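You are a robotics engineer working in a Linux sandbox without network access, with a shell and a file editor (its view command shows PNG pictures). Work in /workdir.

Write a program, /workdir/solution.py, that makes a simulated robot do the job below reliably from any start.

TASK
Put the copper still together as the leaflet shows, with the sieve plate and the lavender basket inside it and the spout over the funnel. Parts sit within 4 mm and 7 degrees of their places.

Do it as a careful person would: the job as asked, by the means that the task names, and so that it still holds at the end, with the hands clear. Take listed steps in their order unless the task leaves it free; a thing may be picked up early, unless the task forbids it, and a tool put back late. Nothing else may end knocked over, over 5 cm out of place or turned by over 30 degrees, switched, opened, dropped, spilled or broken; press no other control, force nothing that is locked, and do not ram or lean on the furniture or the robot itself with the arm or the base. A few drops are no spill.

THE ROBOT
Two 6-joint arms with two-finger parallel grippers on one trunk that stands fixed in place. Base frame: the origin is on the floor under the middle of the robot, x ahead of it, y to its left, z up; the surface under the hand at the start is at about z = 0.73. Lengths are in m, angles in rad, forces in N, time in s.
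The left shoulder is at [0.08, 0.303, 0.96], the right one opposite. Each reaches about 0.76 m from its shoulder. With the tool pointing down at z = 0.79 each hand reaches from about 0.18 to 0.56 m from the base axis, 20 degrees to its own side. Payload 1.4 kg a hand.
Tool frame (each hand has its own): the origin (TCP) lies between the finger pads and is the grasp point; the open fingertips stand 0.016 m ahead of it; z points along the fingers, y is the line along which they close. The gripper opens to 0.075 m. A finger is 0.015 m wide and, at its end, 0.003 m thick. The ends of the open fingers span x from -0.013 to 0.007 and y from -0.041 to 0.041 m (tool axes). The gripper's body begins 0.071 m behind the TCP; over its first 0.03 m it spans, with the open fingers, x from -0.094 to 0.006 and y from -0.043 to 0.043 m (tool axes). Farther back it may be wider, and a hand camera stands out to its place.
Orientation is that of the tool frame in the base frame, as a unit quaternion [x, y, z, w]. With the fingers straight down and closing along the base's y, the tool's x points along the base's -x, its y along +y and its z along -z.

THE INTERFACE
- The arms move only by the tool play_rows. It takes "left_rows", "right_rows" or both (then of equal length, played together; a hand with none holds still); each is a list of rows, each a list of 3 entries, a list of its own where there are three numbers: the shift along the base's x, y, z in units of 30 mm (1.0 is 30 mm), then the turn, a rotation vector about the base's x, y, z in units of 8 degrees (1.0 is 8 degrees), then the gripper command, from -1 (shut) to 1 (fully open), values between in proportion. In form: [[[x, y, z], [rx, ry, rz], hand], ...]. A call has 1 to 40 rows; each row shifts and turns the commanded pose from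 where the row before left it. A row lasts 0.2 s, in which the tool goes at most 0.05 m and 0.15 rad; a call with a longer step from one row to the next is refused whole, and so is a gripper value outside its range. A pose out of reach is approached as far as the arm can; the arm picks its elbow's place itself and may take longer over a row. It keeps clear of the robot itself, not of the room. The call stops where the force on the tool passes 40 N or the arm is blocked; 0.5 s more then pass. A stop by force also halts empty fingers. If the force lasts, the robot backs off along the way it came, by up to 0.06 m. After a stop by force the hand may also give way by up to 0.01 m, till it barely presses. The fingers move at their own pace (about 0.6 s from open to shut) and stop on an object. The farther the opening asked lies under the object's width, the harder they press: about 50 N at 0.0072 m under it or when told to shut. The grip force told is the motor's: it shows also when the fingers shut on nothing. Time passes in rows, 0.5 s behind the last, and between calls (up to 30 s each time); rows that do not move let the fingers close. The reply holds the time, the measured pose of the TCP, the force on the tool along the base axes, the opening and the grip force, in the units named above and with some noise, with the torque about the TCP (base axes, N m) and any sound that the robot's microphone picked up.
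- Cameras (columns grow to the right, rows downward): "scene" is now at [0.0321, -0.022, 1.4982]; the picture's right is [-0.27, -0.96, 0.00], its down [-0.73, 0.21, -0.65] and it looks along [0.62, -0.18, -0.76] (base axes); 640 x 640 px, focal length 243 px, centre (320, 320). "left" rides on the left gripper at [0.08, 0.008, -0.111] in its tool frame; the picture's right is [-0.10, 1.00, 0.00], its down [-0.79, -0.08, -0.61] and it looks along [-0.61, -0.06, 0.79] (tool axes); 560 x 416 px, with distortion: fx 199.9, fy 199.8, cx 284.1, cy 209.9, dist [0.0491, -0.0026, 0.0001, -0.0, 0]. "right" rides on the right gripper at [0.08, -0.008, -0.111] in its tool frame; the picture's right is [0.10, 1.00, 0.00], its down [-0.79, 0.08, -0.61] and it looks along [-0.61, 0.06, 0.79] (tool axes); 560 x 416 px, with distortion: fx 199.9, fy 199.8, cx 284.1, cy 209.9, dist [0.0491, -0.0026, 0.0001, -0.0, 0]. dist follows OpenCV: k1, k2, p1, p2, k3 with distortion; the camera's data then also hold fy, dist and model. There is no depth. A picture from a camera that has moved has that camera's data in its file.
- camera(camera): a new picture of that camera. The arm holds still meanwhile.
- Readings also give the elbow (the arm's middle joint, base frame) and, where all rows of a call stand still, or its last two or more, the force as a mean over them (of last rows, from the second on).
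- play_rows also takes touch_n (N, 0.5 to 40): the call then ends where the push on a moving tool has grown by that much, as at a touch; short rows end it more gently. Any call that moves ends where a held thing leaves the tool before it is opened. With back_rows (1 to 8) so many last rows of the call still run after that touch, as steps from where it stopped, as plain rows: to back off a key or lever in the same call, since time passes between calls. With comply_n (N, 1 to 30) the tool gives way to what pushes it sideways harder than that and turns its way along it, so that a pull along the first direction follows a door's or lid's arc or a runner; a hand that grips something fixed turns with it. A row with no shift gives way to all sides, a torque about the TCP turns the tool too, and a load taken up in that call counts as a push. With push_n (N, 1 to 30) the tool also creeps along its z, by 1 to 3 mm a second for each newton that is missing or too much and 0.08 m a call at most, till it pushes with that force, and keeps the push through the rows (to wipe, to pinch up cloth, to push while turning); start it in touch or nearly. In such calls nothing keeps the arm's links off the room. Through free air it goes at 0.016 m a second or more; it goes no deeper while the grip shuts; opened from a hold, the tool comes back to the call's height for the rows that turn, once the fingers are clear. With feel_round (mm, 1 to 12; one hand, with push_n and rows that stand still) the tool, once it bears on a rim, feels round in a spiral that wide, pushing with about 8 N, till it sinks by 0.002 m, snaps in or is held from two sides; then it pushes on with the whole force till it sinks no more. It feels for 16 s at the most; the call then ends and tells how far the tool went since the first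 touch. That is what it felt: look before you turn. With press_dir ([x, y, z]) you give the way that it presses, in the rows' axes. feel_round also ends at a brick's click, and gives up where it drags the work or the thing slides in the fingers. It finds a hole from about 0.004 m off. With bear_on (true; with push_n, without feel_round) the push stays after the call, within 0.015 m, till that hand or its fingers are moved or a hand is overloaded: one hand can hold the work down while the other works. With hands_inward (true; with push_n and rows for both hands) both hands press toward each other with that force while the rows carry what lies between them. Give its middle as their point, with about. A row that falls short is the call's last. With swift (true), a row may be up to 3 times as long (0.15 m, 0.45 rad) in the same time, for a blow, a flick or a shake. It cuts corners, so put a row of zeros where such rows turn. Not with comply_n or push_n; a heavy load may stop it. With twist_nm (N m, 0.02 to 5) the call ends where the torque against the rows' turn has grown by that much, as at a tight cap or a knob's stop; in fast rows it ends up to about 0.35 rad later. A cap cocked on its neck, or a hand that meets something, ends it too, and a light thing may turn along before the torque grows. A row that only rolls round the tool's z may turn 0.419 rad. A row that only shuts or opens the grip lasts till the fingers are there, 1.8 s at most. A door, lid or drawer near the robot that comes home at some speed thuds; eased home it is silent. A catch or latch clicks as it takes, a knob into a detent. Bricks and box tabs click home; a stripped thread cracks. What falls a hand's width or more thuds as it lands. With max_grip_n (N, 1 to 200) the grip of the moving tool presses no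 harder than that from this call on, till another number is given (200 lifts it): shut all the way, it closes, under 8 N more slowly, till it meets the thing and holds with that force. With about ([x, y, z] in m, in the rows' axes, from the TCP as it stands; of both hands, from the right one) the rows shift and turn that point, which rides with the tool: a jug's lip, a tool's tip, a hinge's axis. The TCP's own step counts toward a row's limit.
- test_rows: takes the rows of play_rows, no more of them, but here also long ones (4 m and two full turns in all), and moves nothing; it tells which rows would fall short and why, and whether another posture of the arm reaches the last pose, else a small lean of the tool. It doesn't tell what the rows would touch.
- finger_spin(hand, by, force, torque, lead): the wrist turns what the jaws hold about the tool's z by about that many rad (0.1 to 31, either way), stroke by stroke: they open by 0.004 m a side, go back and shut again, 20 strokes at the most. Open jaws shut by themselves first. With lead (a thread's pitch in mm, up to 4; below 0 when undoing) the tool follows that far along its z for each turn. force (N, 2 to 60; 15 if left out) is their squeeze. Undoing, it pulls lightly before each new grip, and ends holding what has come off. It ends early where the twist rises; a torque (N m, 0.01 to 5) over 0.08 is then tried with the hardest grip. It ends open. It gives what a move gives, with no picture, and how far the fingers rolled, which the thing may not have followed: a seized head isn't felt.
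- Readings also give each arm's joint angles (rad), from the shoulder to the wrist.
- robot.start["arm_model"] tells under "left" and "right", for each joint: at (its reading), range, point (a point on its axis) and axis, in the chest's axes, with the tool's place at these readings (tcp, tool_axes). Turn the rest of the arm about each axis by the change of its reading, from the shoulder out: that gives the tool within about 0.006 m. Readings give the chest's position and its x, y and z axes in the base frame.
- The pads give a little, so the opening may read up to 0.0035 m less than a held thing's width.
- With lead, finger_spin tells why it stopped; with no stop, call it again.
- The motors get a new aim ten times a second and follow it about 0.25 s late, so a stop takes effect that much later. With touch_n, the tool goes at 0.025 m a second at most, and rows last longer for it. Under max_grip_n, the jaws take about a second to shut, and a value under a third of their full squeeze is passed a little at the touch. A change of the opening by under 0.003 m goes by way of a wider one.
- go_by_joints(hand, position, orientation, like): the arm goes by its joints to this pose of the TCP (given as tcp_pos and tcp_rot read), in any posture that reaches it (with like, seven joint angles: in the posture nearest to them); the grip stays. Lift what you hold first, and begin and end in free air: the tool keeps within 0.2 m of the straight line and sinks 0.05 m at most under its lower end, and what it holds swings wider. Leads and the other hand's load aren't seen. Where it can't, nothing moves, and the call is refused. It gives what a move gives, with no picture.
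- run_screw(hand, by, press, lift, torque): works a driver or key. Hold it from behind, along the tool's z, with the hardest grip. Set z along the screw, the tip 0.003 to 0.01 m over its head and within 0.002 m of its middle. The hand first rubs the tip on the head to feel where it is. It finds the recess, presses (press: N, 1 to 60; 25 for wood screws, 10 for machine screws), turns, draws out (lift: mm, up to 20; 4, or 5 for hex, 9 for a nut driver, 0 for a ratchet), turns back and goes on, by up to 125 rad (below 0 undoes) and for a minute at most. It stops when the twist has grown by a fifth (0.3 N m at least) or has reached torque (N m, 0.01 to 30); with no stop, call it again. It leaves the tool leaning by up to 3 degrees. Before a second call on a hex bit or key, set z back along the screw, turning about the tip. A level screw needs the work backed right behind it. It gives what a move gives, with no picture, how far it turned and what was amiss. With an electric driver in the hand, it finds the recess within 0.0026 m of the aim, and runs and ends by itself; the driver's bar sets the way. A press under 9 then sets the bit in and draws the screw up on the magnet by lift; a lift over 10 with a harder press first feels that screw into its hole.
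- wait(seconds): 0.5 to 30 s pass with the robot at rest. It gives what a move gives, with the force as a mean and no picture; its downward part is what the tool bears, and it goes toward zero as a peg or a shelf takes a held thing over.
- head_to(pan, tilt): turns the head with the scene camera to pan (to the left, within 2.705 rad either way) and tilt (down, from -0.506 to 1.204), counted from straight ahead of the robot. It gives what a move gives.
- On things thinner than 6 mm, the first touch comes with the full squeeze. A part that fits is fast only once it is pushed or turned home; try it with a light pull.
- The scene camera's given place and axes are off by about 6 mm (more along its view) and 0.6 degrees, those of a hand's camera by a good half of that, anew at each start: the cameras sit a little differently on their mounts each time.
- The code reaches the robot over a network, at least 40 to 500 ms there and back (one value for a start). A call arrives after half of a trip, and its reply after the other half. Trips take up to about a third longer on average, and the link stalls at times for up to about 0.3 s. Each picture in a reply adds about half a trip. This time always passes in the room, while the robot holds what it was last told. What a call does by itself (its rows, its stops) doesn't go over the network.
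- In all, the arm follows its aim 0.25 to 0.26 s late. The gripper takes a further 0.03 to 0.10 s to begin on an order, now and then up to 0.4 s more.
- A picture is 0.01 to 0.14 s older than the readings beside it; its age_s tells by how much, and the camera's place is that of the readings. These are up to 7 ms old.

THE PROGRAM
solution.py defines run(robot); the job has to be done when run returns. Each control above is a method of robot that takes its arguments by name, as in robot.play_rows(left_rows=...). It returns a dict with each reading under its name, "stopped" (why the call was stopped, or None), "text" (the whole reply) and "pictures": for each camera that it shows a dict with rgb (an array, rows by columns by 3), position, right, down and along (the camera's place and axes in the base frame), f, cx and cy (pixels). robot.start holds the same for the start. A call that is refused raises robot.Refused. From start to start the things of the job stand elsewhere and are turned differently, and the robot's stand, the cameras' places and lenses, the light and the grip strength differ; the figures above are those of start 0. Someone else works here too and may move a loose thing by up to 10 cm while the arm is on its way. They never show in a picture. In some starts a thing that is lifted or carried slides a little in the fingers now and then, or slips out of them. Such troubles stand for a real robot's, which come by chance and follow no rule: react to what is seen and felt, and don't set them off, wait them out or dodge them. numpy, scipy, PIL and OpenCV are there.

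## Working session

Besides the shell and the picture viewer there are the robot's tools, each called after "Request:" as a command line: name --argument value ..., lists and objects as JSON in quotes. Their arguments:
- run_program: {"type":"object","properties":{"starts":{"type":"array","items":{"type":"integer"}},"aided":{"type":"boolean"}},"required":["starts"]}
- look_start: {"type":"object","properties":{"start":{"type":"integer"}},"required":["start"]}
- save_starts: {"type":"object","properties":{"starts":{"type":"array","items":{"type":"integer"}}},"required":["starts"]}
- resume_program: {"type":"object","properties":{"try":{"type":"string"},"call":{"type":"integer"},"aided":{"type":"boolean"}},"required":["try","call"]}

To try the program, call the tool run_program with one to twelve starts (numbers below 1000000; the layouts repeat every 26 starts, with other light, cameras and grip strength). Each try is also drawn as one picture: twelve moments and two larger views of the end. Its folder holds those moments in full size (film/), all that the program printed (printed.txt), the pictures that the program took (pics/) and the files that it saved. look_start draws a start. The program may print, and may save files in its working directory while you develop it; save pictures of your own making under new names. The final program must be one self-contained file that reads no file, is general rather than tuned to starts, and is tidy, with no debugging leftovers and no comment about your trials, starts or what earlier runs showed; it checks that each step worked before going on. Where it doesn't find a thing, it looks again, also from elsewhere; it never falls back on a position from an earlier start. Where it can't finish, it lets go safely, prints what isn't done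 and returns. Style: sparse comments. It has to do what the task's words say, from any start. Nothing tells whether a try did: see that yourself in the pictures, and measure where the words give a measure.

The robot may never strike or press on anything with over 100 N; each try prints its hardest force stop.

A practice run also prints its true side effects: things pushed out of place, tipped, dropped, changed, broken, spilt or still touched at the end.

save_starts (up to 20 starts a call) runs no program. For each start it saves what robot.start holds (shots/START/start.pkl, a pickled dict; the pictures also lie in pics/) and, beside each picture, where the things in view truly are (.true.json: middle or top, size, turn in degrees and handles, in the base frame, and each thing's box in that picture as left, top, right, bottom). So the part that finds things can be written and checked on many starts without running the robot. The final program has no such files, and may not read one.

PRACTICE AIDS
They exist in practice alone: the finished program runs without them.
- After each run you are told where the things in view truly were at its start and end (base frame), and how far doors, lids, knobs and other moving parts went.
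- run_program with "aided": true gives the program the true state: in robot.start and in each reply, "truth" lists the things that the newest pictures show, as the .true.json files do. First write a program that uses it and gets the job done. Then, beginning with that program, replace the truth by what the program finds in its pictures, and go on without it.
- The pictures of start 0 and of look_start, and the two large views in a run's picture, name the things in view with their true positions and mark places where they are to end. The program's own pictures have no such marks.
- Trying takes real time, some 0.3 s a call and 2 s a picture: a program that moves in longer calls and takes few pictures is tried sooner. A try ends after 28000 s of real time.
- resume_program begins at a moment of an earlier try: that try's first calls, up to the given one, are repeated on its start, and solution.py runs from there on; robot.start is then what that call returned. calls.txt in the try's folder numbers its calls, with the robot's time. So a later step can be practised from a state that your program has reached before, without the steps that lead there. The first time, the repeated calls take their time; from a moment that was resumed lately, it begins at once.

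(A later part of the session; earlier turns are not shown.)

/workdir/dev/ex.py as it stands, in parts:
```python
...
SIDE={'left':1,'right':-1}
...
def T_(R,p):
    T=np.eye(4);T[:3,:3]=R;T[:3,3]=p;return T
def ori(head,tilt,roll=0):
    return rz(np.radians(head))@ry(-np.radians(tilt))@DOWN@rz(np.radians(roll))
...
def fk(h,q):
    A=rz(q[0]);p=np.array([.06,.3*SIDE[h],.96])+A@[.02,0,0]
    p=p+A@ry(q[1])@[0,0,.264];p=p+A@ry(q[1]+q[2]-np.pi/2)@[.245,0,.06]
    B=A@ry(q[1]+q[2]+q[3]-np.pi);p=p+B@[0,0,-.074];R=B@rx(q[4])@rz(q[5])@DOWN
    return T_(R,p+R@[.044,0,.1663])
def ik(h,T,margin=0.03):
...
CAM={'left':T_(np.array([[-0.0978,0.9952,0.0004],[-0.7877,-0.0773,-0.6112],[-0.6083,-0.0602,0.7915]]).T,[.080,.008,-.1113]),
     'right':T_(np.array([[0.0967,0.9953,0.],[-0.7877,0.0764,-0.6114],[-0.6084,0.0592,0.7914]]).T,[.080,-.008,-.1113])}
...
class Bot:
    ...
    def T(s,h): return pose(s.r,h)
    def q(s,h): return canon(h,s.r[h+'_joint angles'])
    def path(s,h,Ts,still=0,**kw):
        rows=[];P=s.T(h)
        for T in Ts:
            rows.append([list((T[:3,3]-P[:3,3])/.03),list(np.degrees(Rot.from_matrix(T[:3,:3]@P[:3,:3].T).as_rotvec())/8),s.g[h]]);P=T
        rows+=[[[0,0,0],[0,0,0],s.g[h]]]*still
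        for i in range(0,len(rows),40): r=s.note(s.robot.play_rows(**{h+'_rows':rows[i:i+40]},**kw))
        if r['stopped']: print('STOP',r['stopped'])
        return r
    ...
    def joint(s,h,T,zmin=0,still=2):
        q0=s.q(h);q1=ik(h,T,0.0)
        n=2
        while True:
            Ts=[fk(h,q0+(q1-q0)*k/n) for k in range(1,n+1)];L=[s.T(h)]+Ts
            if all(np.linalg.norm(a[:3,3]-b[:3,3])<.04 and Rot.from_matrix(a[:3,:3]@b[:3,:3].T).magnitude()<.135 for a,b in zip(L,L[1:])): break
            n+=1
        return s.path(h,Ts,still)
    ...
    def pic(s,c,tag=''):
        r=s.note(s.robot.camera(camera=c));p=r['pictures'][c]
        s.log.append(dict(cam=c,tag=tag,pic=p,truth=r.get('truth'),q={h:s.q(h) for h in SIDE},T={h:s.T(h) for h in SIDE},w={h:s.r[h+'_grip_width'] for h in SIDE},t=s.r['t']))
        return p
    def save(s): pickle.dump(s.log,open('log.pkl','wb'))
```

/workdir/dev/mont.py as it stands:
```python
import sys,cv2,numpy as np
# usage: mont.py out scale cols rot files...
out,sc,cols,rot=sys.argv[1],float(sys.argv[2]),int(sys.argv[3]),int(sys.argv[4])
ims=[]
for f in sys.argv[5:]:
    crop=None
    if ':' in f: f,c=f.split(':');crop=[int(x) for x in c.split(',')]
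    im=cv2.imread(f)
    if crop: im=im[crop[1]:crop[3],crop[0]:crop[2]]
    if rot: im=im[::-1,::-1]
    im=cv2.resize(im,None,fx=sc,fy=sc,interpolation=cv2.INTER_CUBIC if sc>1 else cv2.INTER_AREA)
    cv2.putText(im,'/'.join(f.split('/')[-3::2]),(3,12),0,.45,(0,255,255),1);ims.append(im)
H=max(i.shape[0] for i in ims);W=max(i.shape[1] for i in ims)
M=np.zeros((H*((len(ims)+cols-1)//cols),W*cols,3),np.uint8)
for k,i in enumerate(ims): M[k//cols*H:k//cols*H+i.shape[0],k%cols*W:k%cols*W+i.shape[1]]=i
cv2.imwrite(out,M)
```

```bash
cd /workdir; cat runs/005_start0/printed.txt | cut -c1-130 | head -48; python3 dev/mont.py /tmp/a.png 1.6 2 0 $(ls runs/005_start0/pics/0[1-9]*_right.png)
```

```text
[[-0.      0.      0.0008  0.0001]
 [ 0.     -0.      0.0019  0.0001]
 [-0.0008  0.0019  0.     -0.0002]
 [ 0.      0.      0.      0.    ]] [ 0.1526  0.1293  1.8281  1.1867  0.0105 -0.1506] [ 0.152   0.129   1.829   1.185   0.0122 -0.
[[ 0.     -0.001   0.001   0.0002]
 [-0.001  -0.     -0.0001  0.0001]
 [-0.001  -0.0001 -0.      0.0001]
 [ 0.      0.      0.      0.    ]] [-0.1038 -0.0418  1.6656  1.5202  0.0038  0.1078] [-0.103  -0.042   1.665   1.52    0.0038  0.
zero [-2.7  0.5 -1.2] [0.0349 0.227  0.265 ] [-0.9, 0.3, -0.5] [ 0.19    0.452   1.508   0.834  -0.0022 -0.01  ] 3.7
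zero [-2.7  0.6 -1.2] [0.0349 0.227  0.265 ] [-0.9, -1.9, 0.3] [ 0.19    0.452   1.508   0.834  -0.0022 -0.01  ] 4.8
zero [-2.7  0.6 -1.2] [0.0447 0.1146 0.2632] [-1.3, 0.1, 0.6] [ 0.19    0.452   1.508   0.834  -0.0022 -0.01  ] 6.0
zero [-2.7  0.6 -1.2] [0.0447 0.1146 0.2632] [-0.7, -0.7, 0.2] [ 0.19    0.452   1.508   0.834  -0.0022 -0.01  ] 7.1
wait [-2.6  0.6 -1.1] [0.0447 0.1146 0.2632] [-1.3, -0.3, 0.2] [ 0.19    0.452   1.508   0.834  -0.0022 -0.01  ] 10.0
ax0 1 [-0.9  0.7  0. ] [0.0545 0.0021 0.2615] [-1.3, -0.6, -0.7] [ 0.19    0.456   1.501   0.836  -0.0022 -0.01  ] 11.2
ax0 1 [0.8 1.  1.2] [ 0.0644 -0.1102  0.2597] [-1.4, -0.7, -0.5] [ 0.19    0.461   1.489   0.841  -0.0022 -0.01  ] 12.3
ax0 1 [2.3 1.  0.9] [ 0.0644 -0.1102  0.2597] [-0.6, -0.5, 0.3] [ 0.188   0.466   1.48    0.845  -0.0022 -0.01  ] 13.5
ax0 1 [3.2 1.4 1. ] [ 0.0644 -0.1102  0.2597] [-1.4, -0.5, 0.4] [ 0.19    0.471   1.473   0.846  -0.0022 -0.01  ] 14.6
ax0 1 [4.1 1.5 1. ] [ 0.0644 -0.1102  0.2597] [-0.8, 0.4, -0.3] [ 0.188   0.473   1.47    0.848  -0.0022 -0.01  ] 15.7
ax0 1 [5.  1.4 1.3] [ 0.0842 -0.1085  0.1473] [-1.3, -0.9, -0.2] [ 0.188   0.476   1.464   0.85   -0.0022 -0.01  ] 16.8
ax0 -1 [5.1 1.1 1.3] [ 0.0842 -0.1085  0.1473] [-0.6, 0.6, -0.2] [ 0.188   0.476   1.464   0.85   -0.0022 -0.01  ] 18.0
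ax0 -1 [5.1 1.1 1.4] [ 0.094  -0.2209  0.1455] [0.6, 0.2, 0.4] [ 0.188   0.476   1.464   0.85   -0.0022 -0.01  ] 19.1
ax0 -1 [3.8 1.  0.1] [0.0645 0.1163 0.1508] [0.7, 0.2, 1.0] [ 0.188   0.476   1.47    0.848  -0.0022 -0.01  ] 20.2
ax0 -1 [ 1.3  0.9 -2.3] [0.0135 0.4714 0.2585] [1.9, 0.1, -0.6] [ 0.188   0.475   1.478   0.848  -0.0022 -0.01  ] 21.3
ax0 -1 [ 1.3  0.9 -2.4] [0.0135 0.4714 0.2585] [-0.2, 1.0, 0.3] [ 0.188   0.475   1.478   0.848  -0.0022 -0.01  ] 22.4
ax0 -1 [-0.4  0.5 -2.9] [0.0235 0.5857 0.1479] [1.2, 0.4, 0.7] [ 0.188   0.469   1.487   0.846  -0.0022 -0.01  ] 23.5
ax1 1 [-0.3  0.7 -2.6] [0.0036 0.5839 0.2603] [0.6, -0.1, 0.9] [ 0.19    0.469   1.487   0.846  -0.0022 -0.012 ] 24.7
ax1 1 [-0.3  1.1 -2.7] [0.0036 0.5839 0.2603] [1.7, 0.0, -0.2] [ 0.192   0.469   1.489   0.846  -0.0022 -0.012 ] 25.8
ax1 1 [-0.6  1.9 -2.7] [0.0036 0.5839 0.2603] [0.8, -0.3, 0.0] [ 0.192   0.469   1.489   0.846  -0.0022 -0.014 ] 26.9
ax1 1 [-1.   2.6 -3. ] [0.1062 0.7062 0.2819] [-2.5, -1.4, -0.8] [ 0.194   0.471   1.487   0.846  -0.0022 -0.016 ] 28.0
ax1 1 [-0.9  4.2 -2.7] [0.116  0.5937 0.2801] [1.0, 0.1, 0.8] [ 0.197   0.469   1.489   0.845  -0.0032 -0.017 ] 29.1
ax1 1 [-1.2  5.7 -2.7] [0.116  0.5937 0.2801] [0.0, -0.8, 0.0] [ 0.201   0.469   1.487   0.845  -0.0032 -0.021 ] 30.3
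ax1 -1 [-1.1  5.3 -2.5] [0.2284 0.6036 0.2999] [0.9, -0.4, 0.0] [ 0.199   0.469   1.489   0.845  -0.0032 -0.021 ] 31.4
ax1 -1 [-1.   4.7 -2.1] [0.1457 0.483  0.1659] [2.1, 1.3, -0.3] [ 0.199   0.468   1.489   0.845  -0.0032 -0.021 ] 32.5
ax1 -1 [-0.8  3.4 -1.2] [0.1655 0.4848 0.0536] [4.1, 1.7, -0.3] [ 0.195   0.466   1.489   0.845  -0.0022 -0.019 ] 33.7
ax1 -1 [-0.7  3.4 -1.7] [0.1655 0.4848 0.0536] [1.1, -0.1, -0.6] [ 0.195   0.466   1.489   0.845  -0.0022 -0.019 ] 34.8
ax1 -1 [-0.6  1.9 -1.4] [0.0531 0.475  0.0337] [1.0, 0.7, 0.9] [ 0.192   0.466   1.489   0.845  -0.0022 -0.016 ] 35.9
ax1 -1 [-0.4  1.1 -1.5] [0.0531 0.475  0.0337] [0.3, 0.2, 1.2] [ 0.19    0.466   1.489   0.845  -0.0022 -0.016 ] 37.0
ax2 1 [-0.3  0.7 -0.7] [0.1772 0.3529 0.0617] [1.1, -0.9, -0.4] [ 0.19    0.464   1.489   0.845  -0.0022 -0.014 ] 38.2
ax2 1 [-0.5  0.4 -0.7] [0.0531 0.475  0.0337] [0.3, 0.2, 0.3] [ 0.188   0.464   1.489   0.846  -0.0022 -0.014 ] 39.5
ax2 1 [-1.4  1.  -0.6] [0.1557 0.5973 0.0553] [-0.4, 0.8, 0.0] [ 0.19    0.464   1.489   0.85   -0.0022 -0.016 ] 40.6
ax2 1 [-0.4  0.9  1.8] [0.1655 0.4848 0.0536] [0.4, -0.1, -0.9] [ 0.19    0.464   1.478   0.857  -0.0022 -0.014 ] 41.7
ax2 1 [-0.4  0.5  1.9] [0.1655 0.4848 0.0536] [-0.7, 0.7, -0.7] [ 0.19    0.464   1.478   0.857  -0.0022 -0.014 ] 42.9
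ax2 1 [-0.4  1.6  3. ] [0.0431 0.3608 0.1444] [-0.5, -0.6, -0.3] [ 0.192   0.463   1.475   0.86   -0.0032 -0.016 ] 44.0
ax2 -1 [-0.2  0.8  2.6] [0.1655 0.4848 0.0536] [0.2, 0.3, 0.4] [ 0.19    0.464   1.475   0.86   -0.0022 -0.014 ] 45.1
ax2 -1 [0.  0.7 2.9] [0.1772 0.3529 0.0617] [3.3, 1.1, 0.3] [ 0.188   0.463   1.477   0.859  -0.0022 -0.014 ] 46.2
ax2 -1 [0.2 1.2 2.6] [0.1772 0.3529 0.0617] [-0.2, 0.3, 0.8] [ 0.19    0.464   1.477   0.859  -0.0022 -0.014 ] 47.3
ax2 -1 [-0.3  1.   1. ] [0.1655 0.4848 0.0536] [1.0, 0.6, -0.5] [ 0.19    0.464   1.484   0.852  -0.0022 -0.014 ] 48.5
ax2 -1 [-0.4  0.7 -0.3] [0.1772 0.3529 0.0617] [1.5, 0.9, 0.1] [ 0.188   0.464   1.487   0.846  -0.0022 -0.014 ] 49.6
```

View /tmp/a.png

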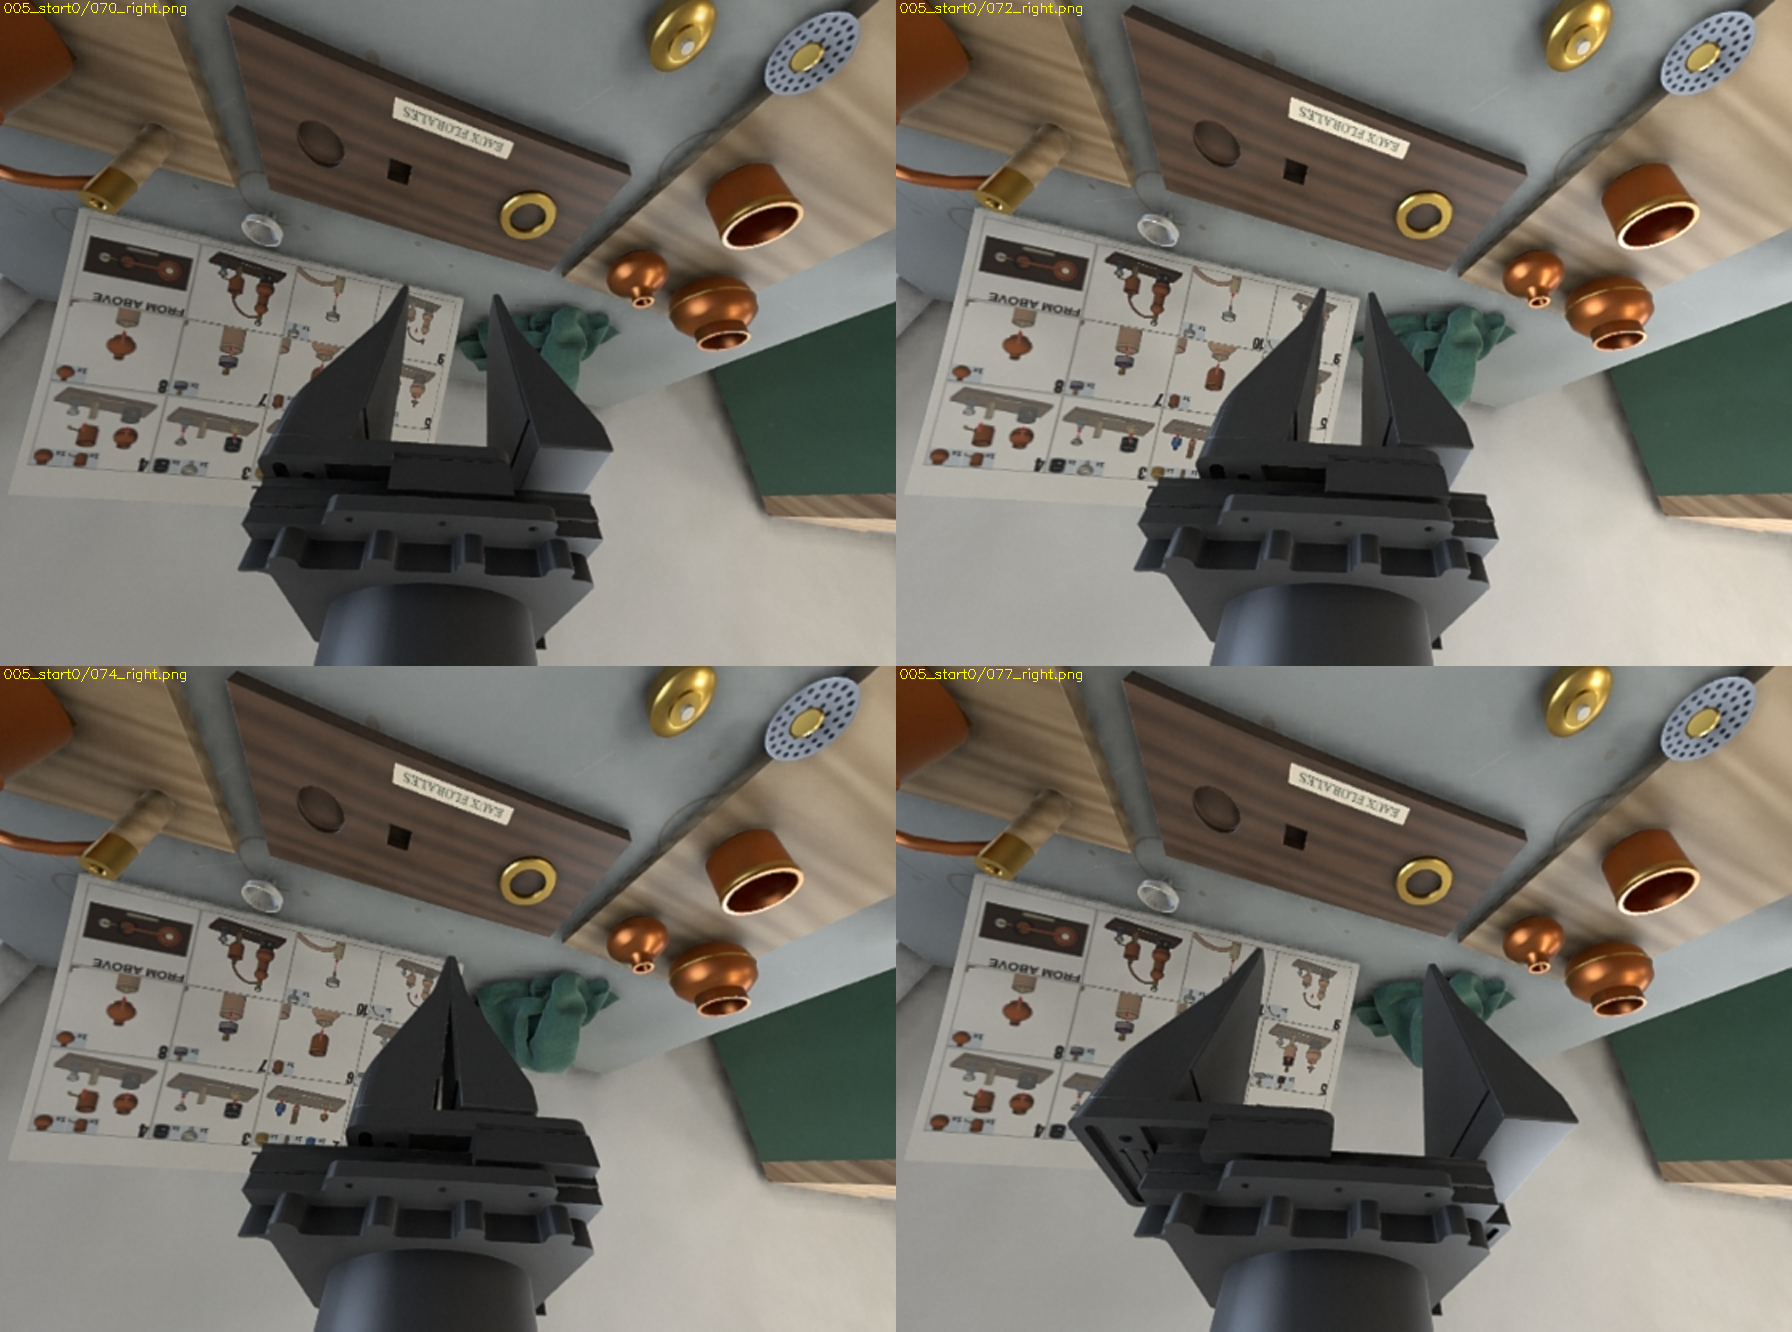

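```bash
cd /workdir; cat > solution.py <<'E'
import sys; sys.path.insert(0,'/workdir/dev')
from ex import *
def run(robot):
    b=Bot(robot);rng=np.random.default_rng(1)
    park={h:fk(h,np.array([SIDE[h]*.9,0,1.75,1.2,0,0])) for h in SIDE}
    for h in SIDE: b.joint(h,park[h])
    robot.head_to(pan=-.2,tilt=1.0);b.pic('scene')
    cy=b.truth['still base']['centre'][1];cx=b.truth['still base']['centre'][0]
    for h in ['right','left']:
        Ts=[]
        while len(Ts)<45:
            p=np.array([rng.uniform(.25,cx+.08),cy+(rng.uniform(-.35,.2) if h=='right' else rng.uniform(0,.45)),rng.uniform(.88,1.02)])
            az=np.degrees(np.arctan2(p[1]-.3*SIDE[h],p[0]-.06))
            R=ori(az+rng.uniform(-40,40),rng.uniform(-15,45),rng.uniform(-60,60));T=T_(R,p);q=ik(h,T,.1)
            C=T@CAM[h]
            if q is None or C[2,3]<.92 or C[0,3]<.22: continue
            d=C[:3,:3]@[0,-.45,1];hit=C[:3,3]+d*(.74-C[2,3])/d[2]
            if d[2]>-.3 or not(cx-.15<hit[0]<.85 and abs(hit[1]-cy)<.35): continue
            Ts.append((q,T))
        while Ts:
            i=int(np.argmin([np.abs(q-b.q(h)).max() for q,T in Ts]));q,T=Ts.pop(i)
            b.joint(h,T);b.pic(h)
        b.joint(h,park[h])
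    b.save()
E
```

```text
(no output)
```

Request:
run_program --starts '[0,15,13]' --aided true

```text
start 0: the program ran to its end; ended at 275 s after 186 calls; force stops 0; side effects: none; picture: runs/006_start0/film.png
truly, at the start (base frame, m): still base middle [0.547, -0.224, 0.741], turned -89.0 degrees; spirit burner middle [0.412, -0.117, 0.746], turned -32.0 degrees; stove ring middle [0.446, 0.219, 0.754], turned -94.0 degrees; copper boiler middle [0.575, 0.1, 0.773], turned -95.0 degrees; sieve plate middle [0.398, -0.047, 0.751], turned 150.0 degrees; copper column middle [0.469, 0.005, 0.764], turned -95.0 degrees; lavender basket middle [0.371, -0.203, 0.749], turned -60.0 degrees; onion helmet middle [0.566, -0.004, 0.766], turned -95.0 degrees; square pillar middle [0.37, -0.443, 0.773], turned -87.0 degrees; blue receiving flask middle [0.343, -0.655, 0.754], turned -134.0 degrees; porcelain funnel middle [0.654, -0.378, 0.745], turned 126.0 degrees; cooling bucket middle [0.518, -0.496, 0.781], turned -166.0 degrees; cooling coil middle [0.465, -0.638, 0.769], turned 104.0 degrees; swan neck middle [0.591, -0.499, 0.782], turned -87.0 degrees; thermometer middle [0.348, -0.301, 0.745], turned -158.0 degrees; boiler board middle [0.479, 0.056, 0.736], turned -95.0 degrees
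truly, at the end (base frame, m): still base middle [0.547, -0.224, 0.741], turned -89.0 degrees; spirit burner middle [0.412, -0.117, 0.746], turned -32.0 degrees; stove ring middle [0.446, 0.219, 0.754], turned -94.0 degrees; copper boiler middle [0.575, 0.1, 0.773], turned -95.0 degrees; sieve plate middle [0.398, -0.047, 0.751], turned 150.0 degrees; copper column middle [0.469, 0.005, 0.764], turned -95.0 degrees; lavender basket middle [0.371, -0.203, 0.749], turned -60.0 degrees; onion helmet middle [0.566, -0.004, 0.766], turned -95.0 degrees; square pillar middle [0.37, -0.443, 0.773], turned -87.0 degrees; blue receiving flask middle [0.343, -0.655, 0.754], turned -134.0 degrees; porcelain funnel middle [0.654, -0.378, 0.745], turned 126.0 degrees; cooling bucket middle [0.518, -0.496, 0.781], turned -166.0 degrees; cooling coil middle [0.465, -0.638, 0.769], turned 104.0 degrees; swan neck middle [0.591, -0.499, 0.782], turned -87.0 degrees; thermometer middle [0.348, -0.301, 0.745], turned -158.0 degrees; cooler board middle [0.479, -0.506, 0.766], turned -87.0 degrees

start 15: the program ran to its end; ended at 249 s after 186 calls; force stops 0; side effects: none; picture: runs/006_start15/film.png
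truly, at the start (base frame, m): still base middle [0.403, -0.028, 0.741], turned -92.0 degrees; spirit burner middle [0.328, 0.279, 0.758], turned 80.0 degrees; stove ring middle [0.395, 0.39, 0.754], turned 89.0 degrees; copper boiler middle [0.477, 0.312, 0.773], turned -90.0 degrees; sieve plate middle [0.32, 0.38, 0.743], turned -91.0 degrees; copper column middle [0.283, 0.112, 0.756], turned -131.0 degrees; lavender basket middle [0.394, 0.275, 0.761], turned -77.0 degrees; onion helmet middle [0.477, 0.208, 0.766], turned -90.0 degrees; square pillar middle [0.311, -0.26, 0.773], turned -87.0 degrees; blue receiving flask middle [0.471, -0.465, 0.747], turned -173.0 degrees; porcelain funnel middle [0.255, -0.33, 0.741], turned -139.0 degrees; cooling bucket middle [0.352, -0.477, 0.765], turned -131.0 degrees; cooling coil middle [0.535, -0.141, 0.769], turned 82.0 degrees; swan neck middle [0.531, -0.318, 0.782], turned -87.0 degrees; thermometer middle [0.288, -0.103, 0.745], turned 33.0 degrees; boiler board middle [0.385, 0.26, 0.736], turned -90.0 degrees
truly, at the end (base frame, m): still base middle [0.403, -0.028, 0.741], turned -92.0 degrees; spirit burner middle [0.328, 0.279, 0.758], turned 80.0 degrees; stove ring middle [0.395, 0.39, 0.754], turned 89.0 degrees; copper boiler middle [0.477, 0.312, 0.773], turned -90.0 degrees; sieve plate middle [0.32, 0.38, 0.743], turned -91.0 degrees; copper column middle [0.283, 0.112, 0.756], turned -131.0 degrees; lavender basket middle [0.394, 0.275, 0.761], turned -77.0 degrees; onion helmet middle [0.477, 0.208, 0.766], turned -90.0 degrees; square pillar middle [0.311, -0.26, 0.773], turned -87.0 degrees; blue receiving flask middle [0.471, -0.465, 0.747], turned -173.0 degrees; porcelain funnel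 middle [0.255, -0.33, 0.741], turned -139.0 degrees; cooling bucket middle [0.352, -0.477, 0.765], turned -131.0 degrees; cooling coil middle [0.535, -0.141, 0.769], turned 82.0 degrees; swan neck middle [0.531, -0.318, 0.782], turned -87.0 degrees; thermometer middle [0.288, -0.103, 0.745], turned 33.0 degrees; cooler board middle [0.419, -0.325, 0.766], turned -87.0 degrees
STOP stopped in row 16 (right hand): the arm was blocked (forearm on something outside); the commanded pose is now the measured one

start 13: the program ran to its end; ended at 222 s after 186 calls; force stops 0; side effects: none; picture: runs/006_start13/film.png
truly, at the start (base frame, m): still base middle [0.45, -0.02, 0.741], turned 162.0 degrees; spirit burner middle [0.387, 0.263, 0.758], turned 173.0 degrees; stove ring middle [0.404, 0.475, 0.754], turned 55.0 degrees; copper boiler middle [0.527, 0.362, 0.773], turned -90.0 degrees; sieve plate middle [0.567, 0.14, 0.743], turned -66.0 degrees; copper column middle [0.299, 0.156, 0.756], turned 98.0 degrees; lavender basket middle [0.482, 0.161, 0.749], turned -128.0 degrees; onion helmet middle [0.512, 0.472, 0.758], turned -175.0 degrees; square pillar middle [0.33, -0.19, 0.773], turned -90.0 degrees; blue receiving flask middle [0.626, -0.238, 0.747], turned -95.0 degrees; porcelain funnel middle [0.33, -0.25, 0.749], turned -90.0 degrees; cooling bucket middle [0.483, -0.423, 0.751], turned 22.0 degrees; cooling coil middle [0.483, -0.192, 0.785], turned 153.0 degrees; swan neck middle [0.547, -0.26, 0.782], turned -90.0 degrees; thermometer middle [0.341, -0.385, 0.745], turned 7.0 degrees; boiler board middle [0.435, 0.31, 0.736], turned -90.0 degrees
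truly, at the end (base frame, m): still base middle [0.45, -0.02, 0.741], turned 162.0 degrees; spirit burner middle [0.387, 0.263, 0.758], turned 173.0 degrees; stove ring middle [0.404, 0.475, 0.754], turned 55.0 degrees; copper boiler middle [0.527, 0.362, 0.773], turned -90.0 degrees; sieve plate middle [0.567, 0.14, 0.743], turned -66.0 degrees; copper column middle [0.299, 0.156, 0.756], turned 98.0 degrees; lavender basket middle [0.482, 0.161, 0.749], turned -128.0 degrees; onion helmet middle [0.512, 0.472, 0.758], turned -175.0 degrees; square pillar middle [0.33, -0.19, 0.773], turned -90.0 degrees; blue receiving flask middle [0.626, -0.238, 0.747], turned -95.0 degrees; porcelain funnel middle [0.33, -0.25, 0.749], turned -90.0 degrees; cooling bucket middle [0.483, -0.423, 0.751], turned 22.0 degrees; cooling coil middle [0.483, -0.192, 0.785], turned 153.0 degrees; swan neck middle [0.547, -0.26, 0.782], turned -90.0 degrees; thermometer middle [0.341, -0.385, 0.745], turned 7.0 degrees; cooler board middle [0.435, -0.26, 0.766], turned -90.0 degrees
STOP stopped in row 7 (right hand): the arm was blocked (forearm on something outside); the commanded pose is now the measured one
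STOP stopped in row 15 (right hand): the arm was blocked; the commanded pose is now the measured one
```

```bash
cd /workdir; ls runs; ls -la --time-style=full-iso runs/*/printed.txt runs/*/log.pkl runs/*/solution.py
```

```text
002_start1
004_start0
005_start0
006_start0
006_start13
006_start15
-rw-r--r-- 1 agent agent     9603 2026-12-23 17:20:06.991123898 +0000 runs/004_start0/printed.txt
-rw-r--r-- 1 agent agent     1617 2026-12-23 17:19:47.039111616 +0000 runs/004_start0/solution.py
-rw-r--r-- 1 agent agent  4742866 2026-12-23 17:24:10.878303659 +0000 runs/005_start0/log.pkl
-rw-r--r-- 1 agent agent     7090 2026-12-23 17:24:10.870303660 +0000 runs/005_start0/printed.txt
-rw-r--r-- 1 agent agent     1128 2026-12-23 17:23:07.184244558 +0000 runs/005_start0/solution.py
-rw-r--r-- 1 agent agent 64436125 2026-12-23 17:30:27.618286740 +0000 runs/006_start0/log.pkl
-rw-r--r-- 1 agent agent        0 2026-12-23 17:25:34.365874587 +0000 runs/006_start0/printed.txt
-rw-r--r-- 1 agent agent     1180 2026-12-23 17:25:34.042595228 +0000 runs/006_start0/solution.py
-rw-r--r-- 1 agent agent 64433412 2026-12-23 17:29:57.222288105 +0000 runs/006_start13/log.pkl
-rw-r--r-- 1 agent agent      232 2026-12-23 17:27:52.638293700 +0000 runs/006_start13/printed.txt
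-rw-r--r-- 1 agent agent     1180 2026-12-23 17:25:35.945838390 +0000 runs/006_start13/solution.py
-rw-r--r-- 1 agent agent 64433413 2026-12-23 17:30:18.722287140 +0000 runs/006_start15/log.pkl
-rw-r--r-- 1 agent agent      132 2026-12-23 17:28:03.726811681 +0000 runs/006_start15/printed.txt
-rw-r--r-- 1 agent agent     1180 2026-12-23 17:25:33.554449891 +0000 runs/006_start15/solution.py
```

```bash
cd /workdir; grep -n -v -E "camera$|play_rows$" runs/006_start13/calls.txt runs/006_start15/calls.txt | head; python3 - <<'E'
import pickle,numpy as np
np.set_printoptions(precision=3,suppress=True)
for s in [13,15]:
    L=pickle.load(open(f'runs/006_start{s}/log.pkl','rb'))
    print(L[0]['q'],L[46]['q'],L[0]['T']['right'][:3,3])
E
python3 dev/mont.py /tmp/a.png 1 3 0 runs/006_start13/pics/00[1-9]_scene.png runs/006_start15/pics/00[1-9]_scene.png runs/006_start0/pics/00[1-9]_scene.png runs/006_start13/film/11* runs/006_start15/film/11* runs/006_start15/film/06*
```

```text
runs/006_start13/calls.txt:3:3 5.7 s head_to
runs/006_start15/calls.txt:3:3 8.0 s head_to
{'left': array([0.895, 0.003, 1.747, 1.204, 0.003, 0.   ]), 'right': array([-0.625,  0.07 ,  1.827,  1.283, -0.002,  0.185])} {'left': array([ 0.201,  0.173,  1.656,  1.126, -0.154, -0.042]), 'right': array([-0.616,  0.021,  1.826,  1.082,  0.157, -0.099])} [ 0.247 -0.446  0.963]
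{'left': array([0.897, 0.002, 1.752, 1.197, 0.002, 0.003]), 'right': array([-0.822, -0.005,  1.747,  1.225,  0.04 ,  0.005])} {'left': array([ 0.077,  0.133,  1.707,  1.391, -0.054, -0.239]), 'right': array([-0.806,  0.   ,  1.789,  1.18 ,  0.054, -0.026])} [ 0.247 -0.492  0.997]
```

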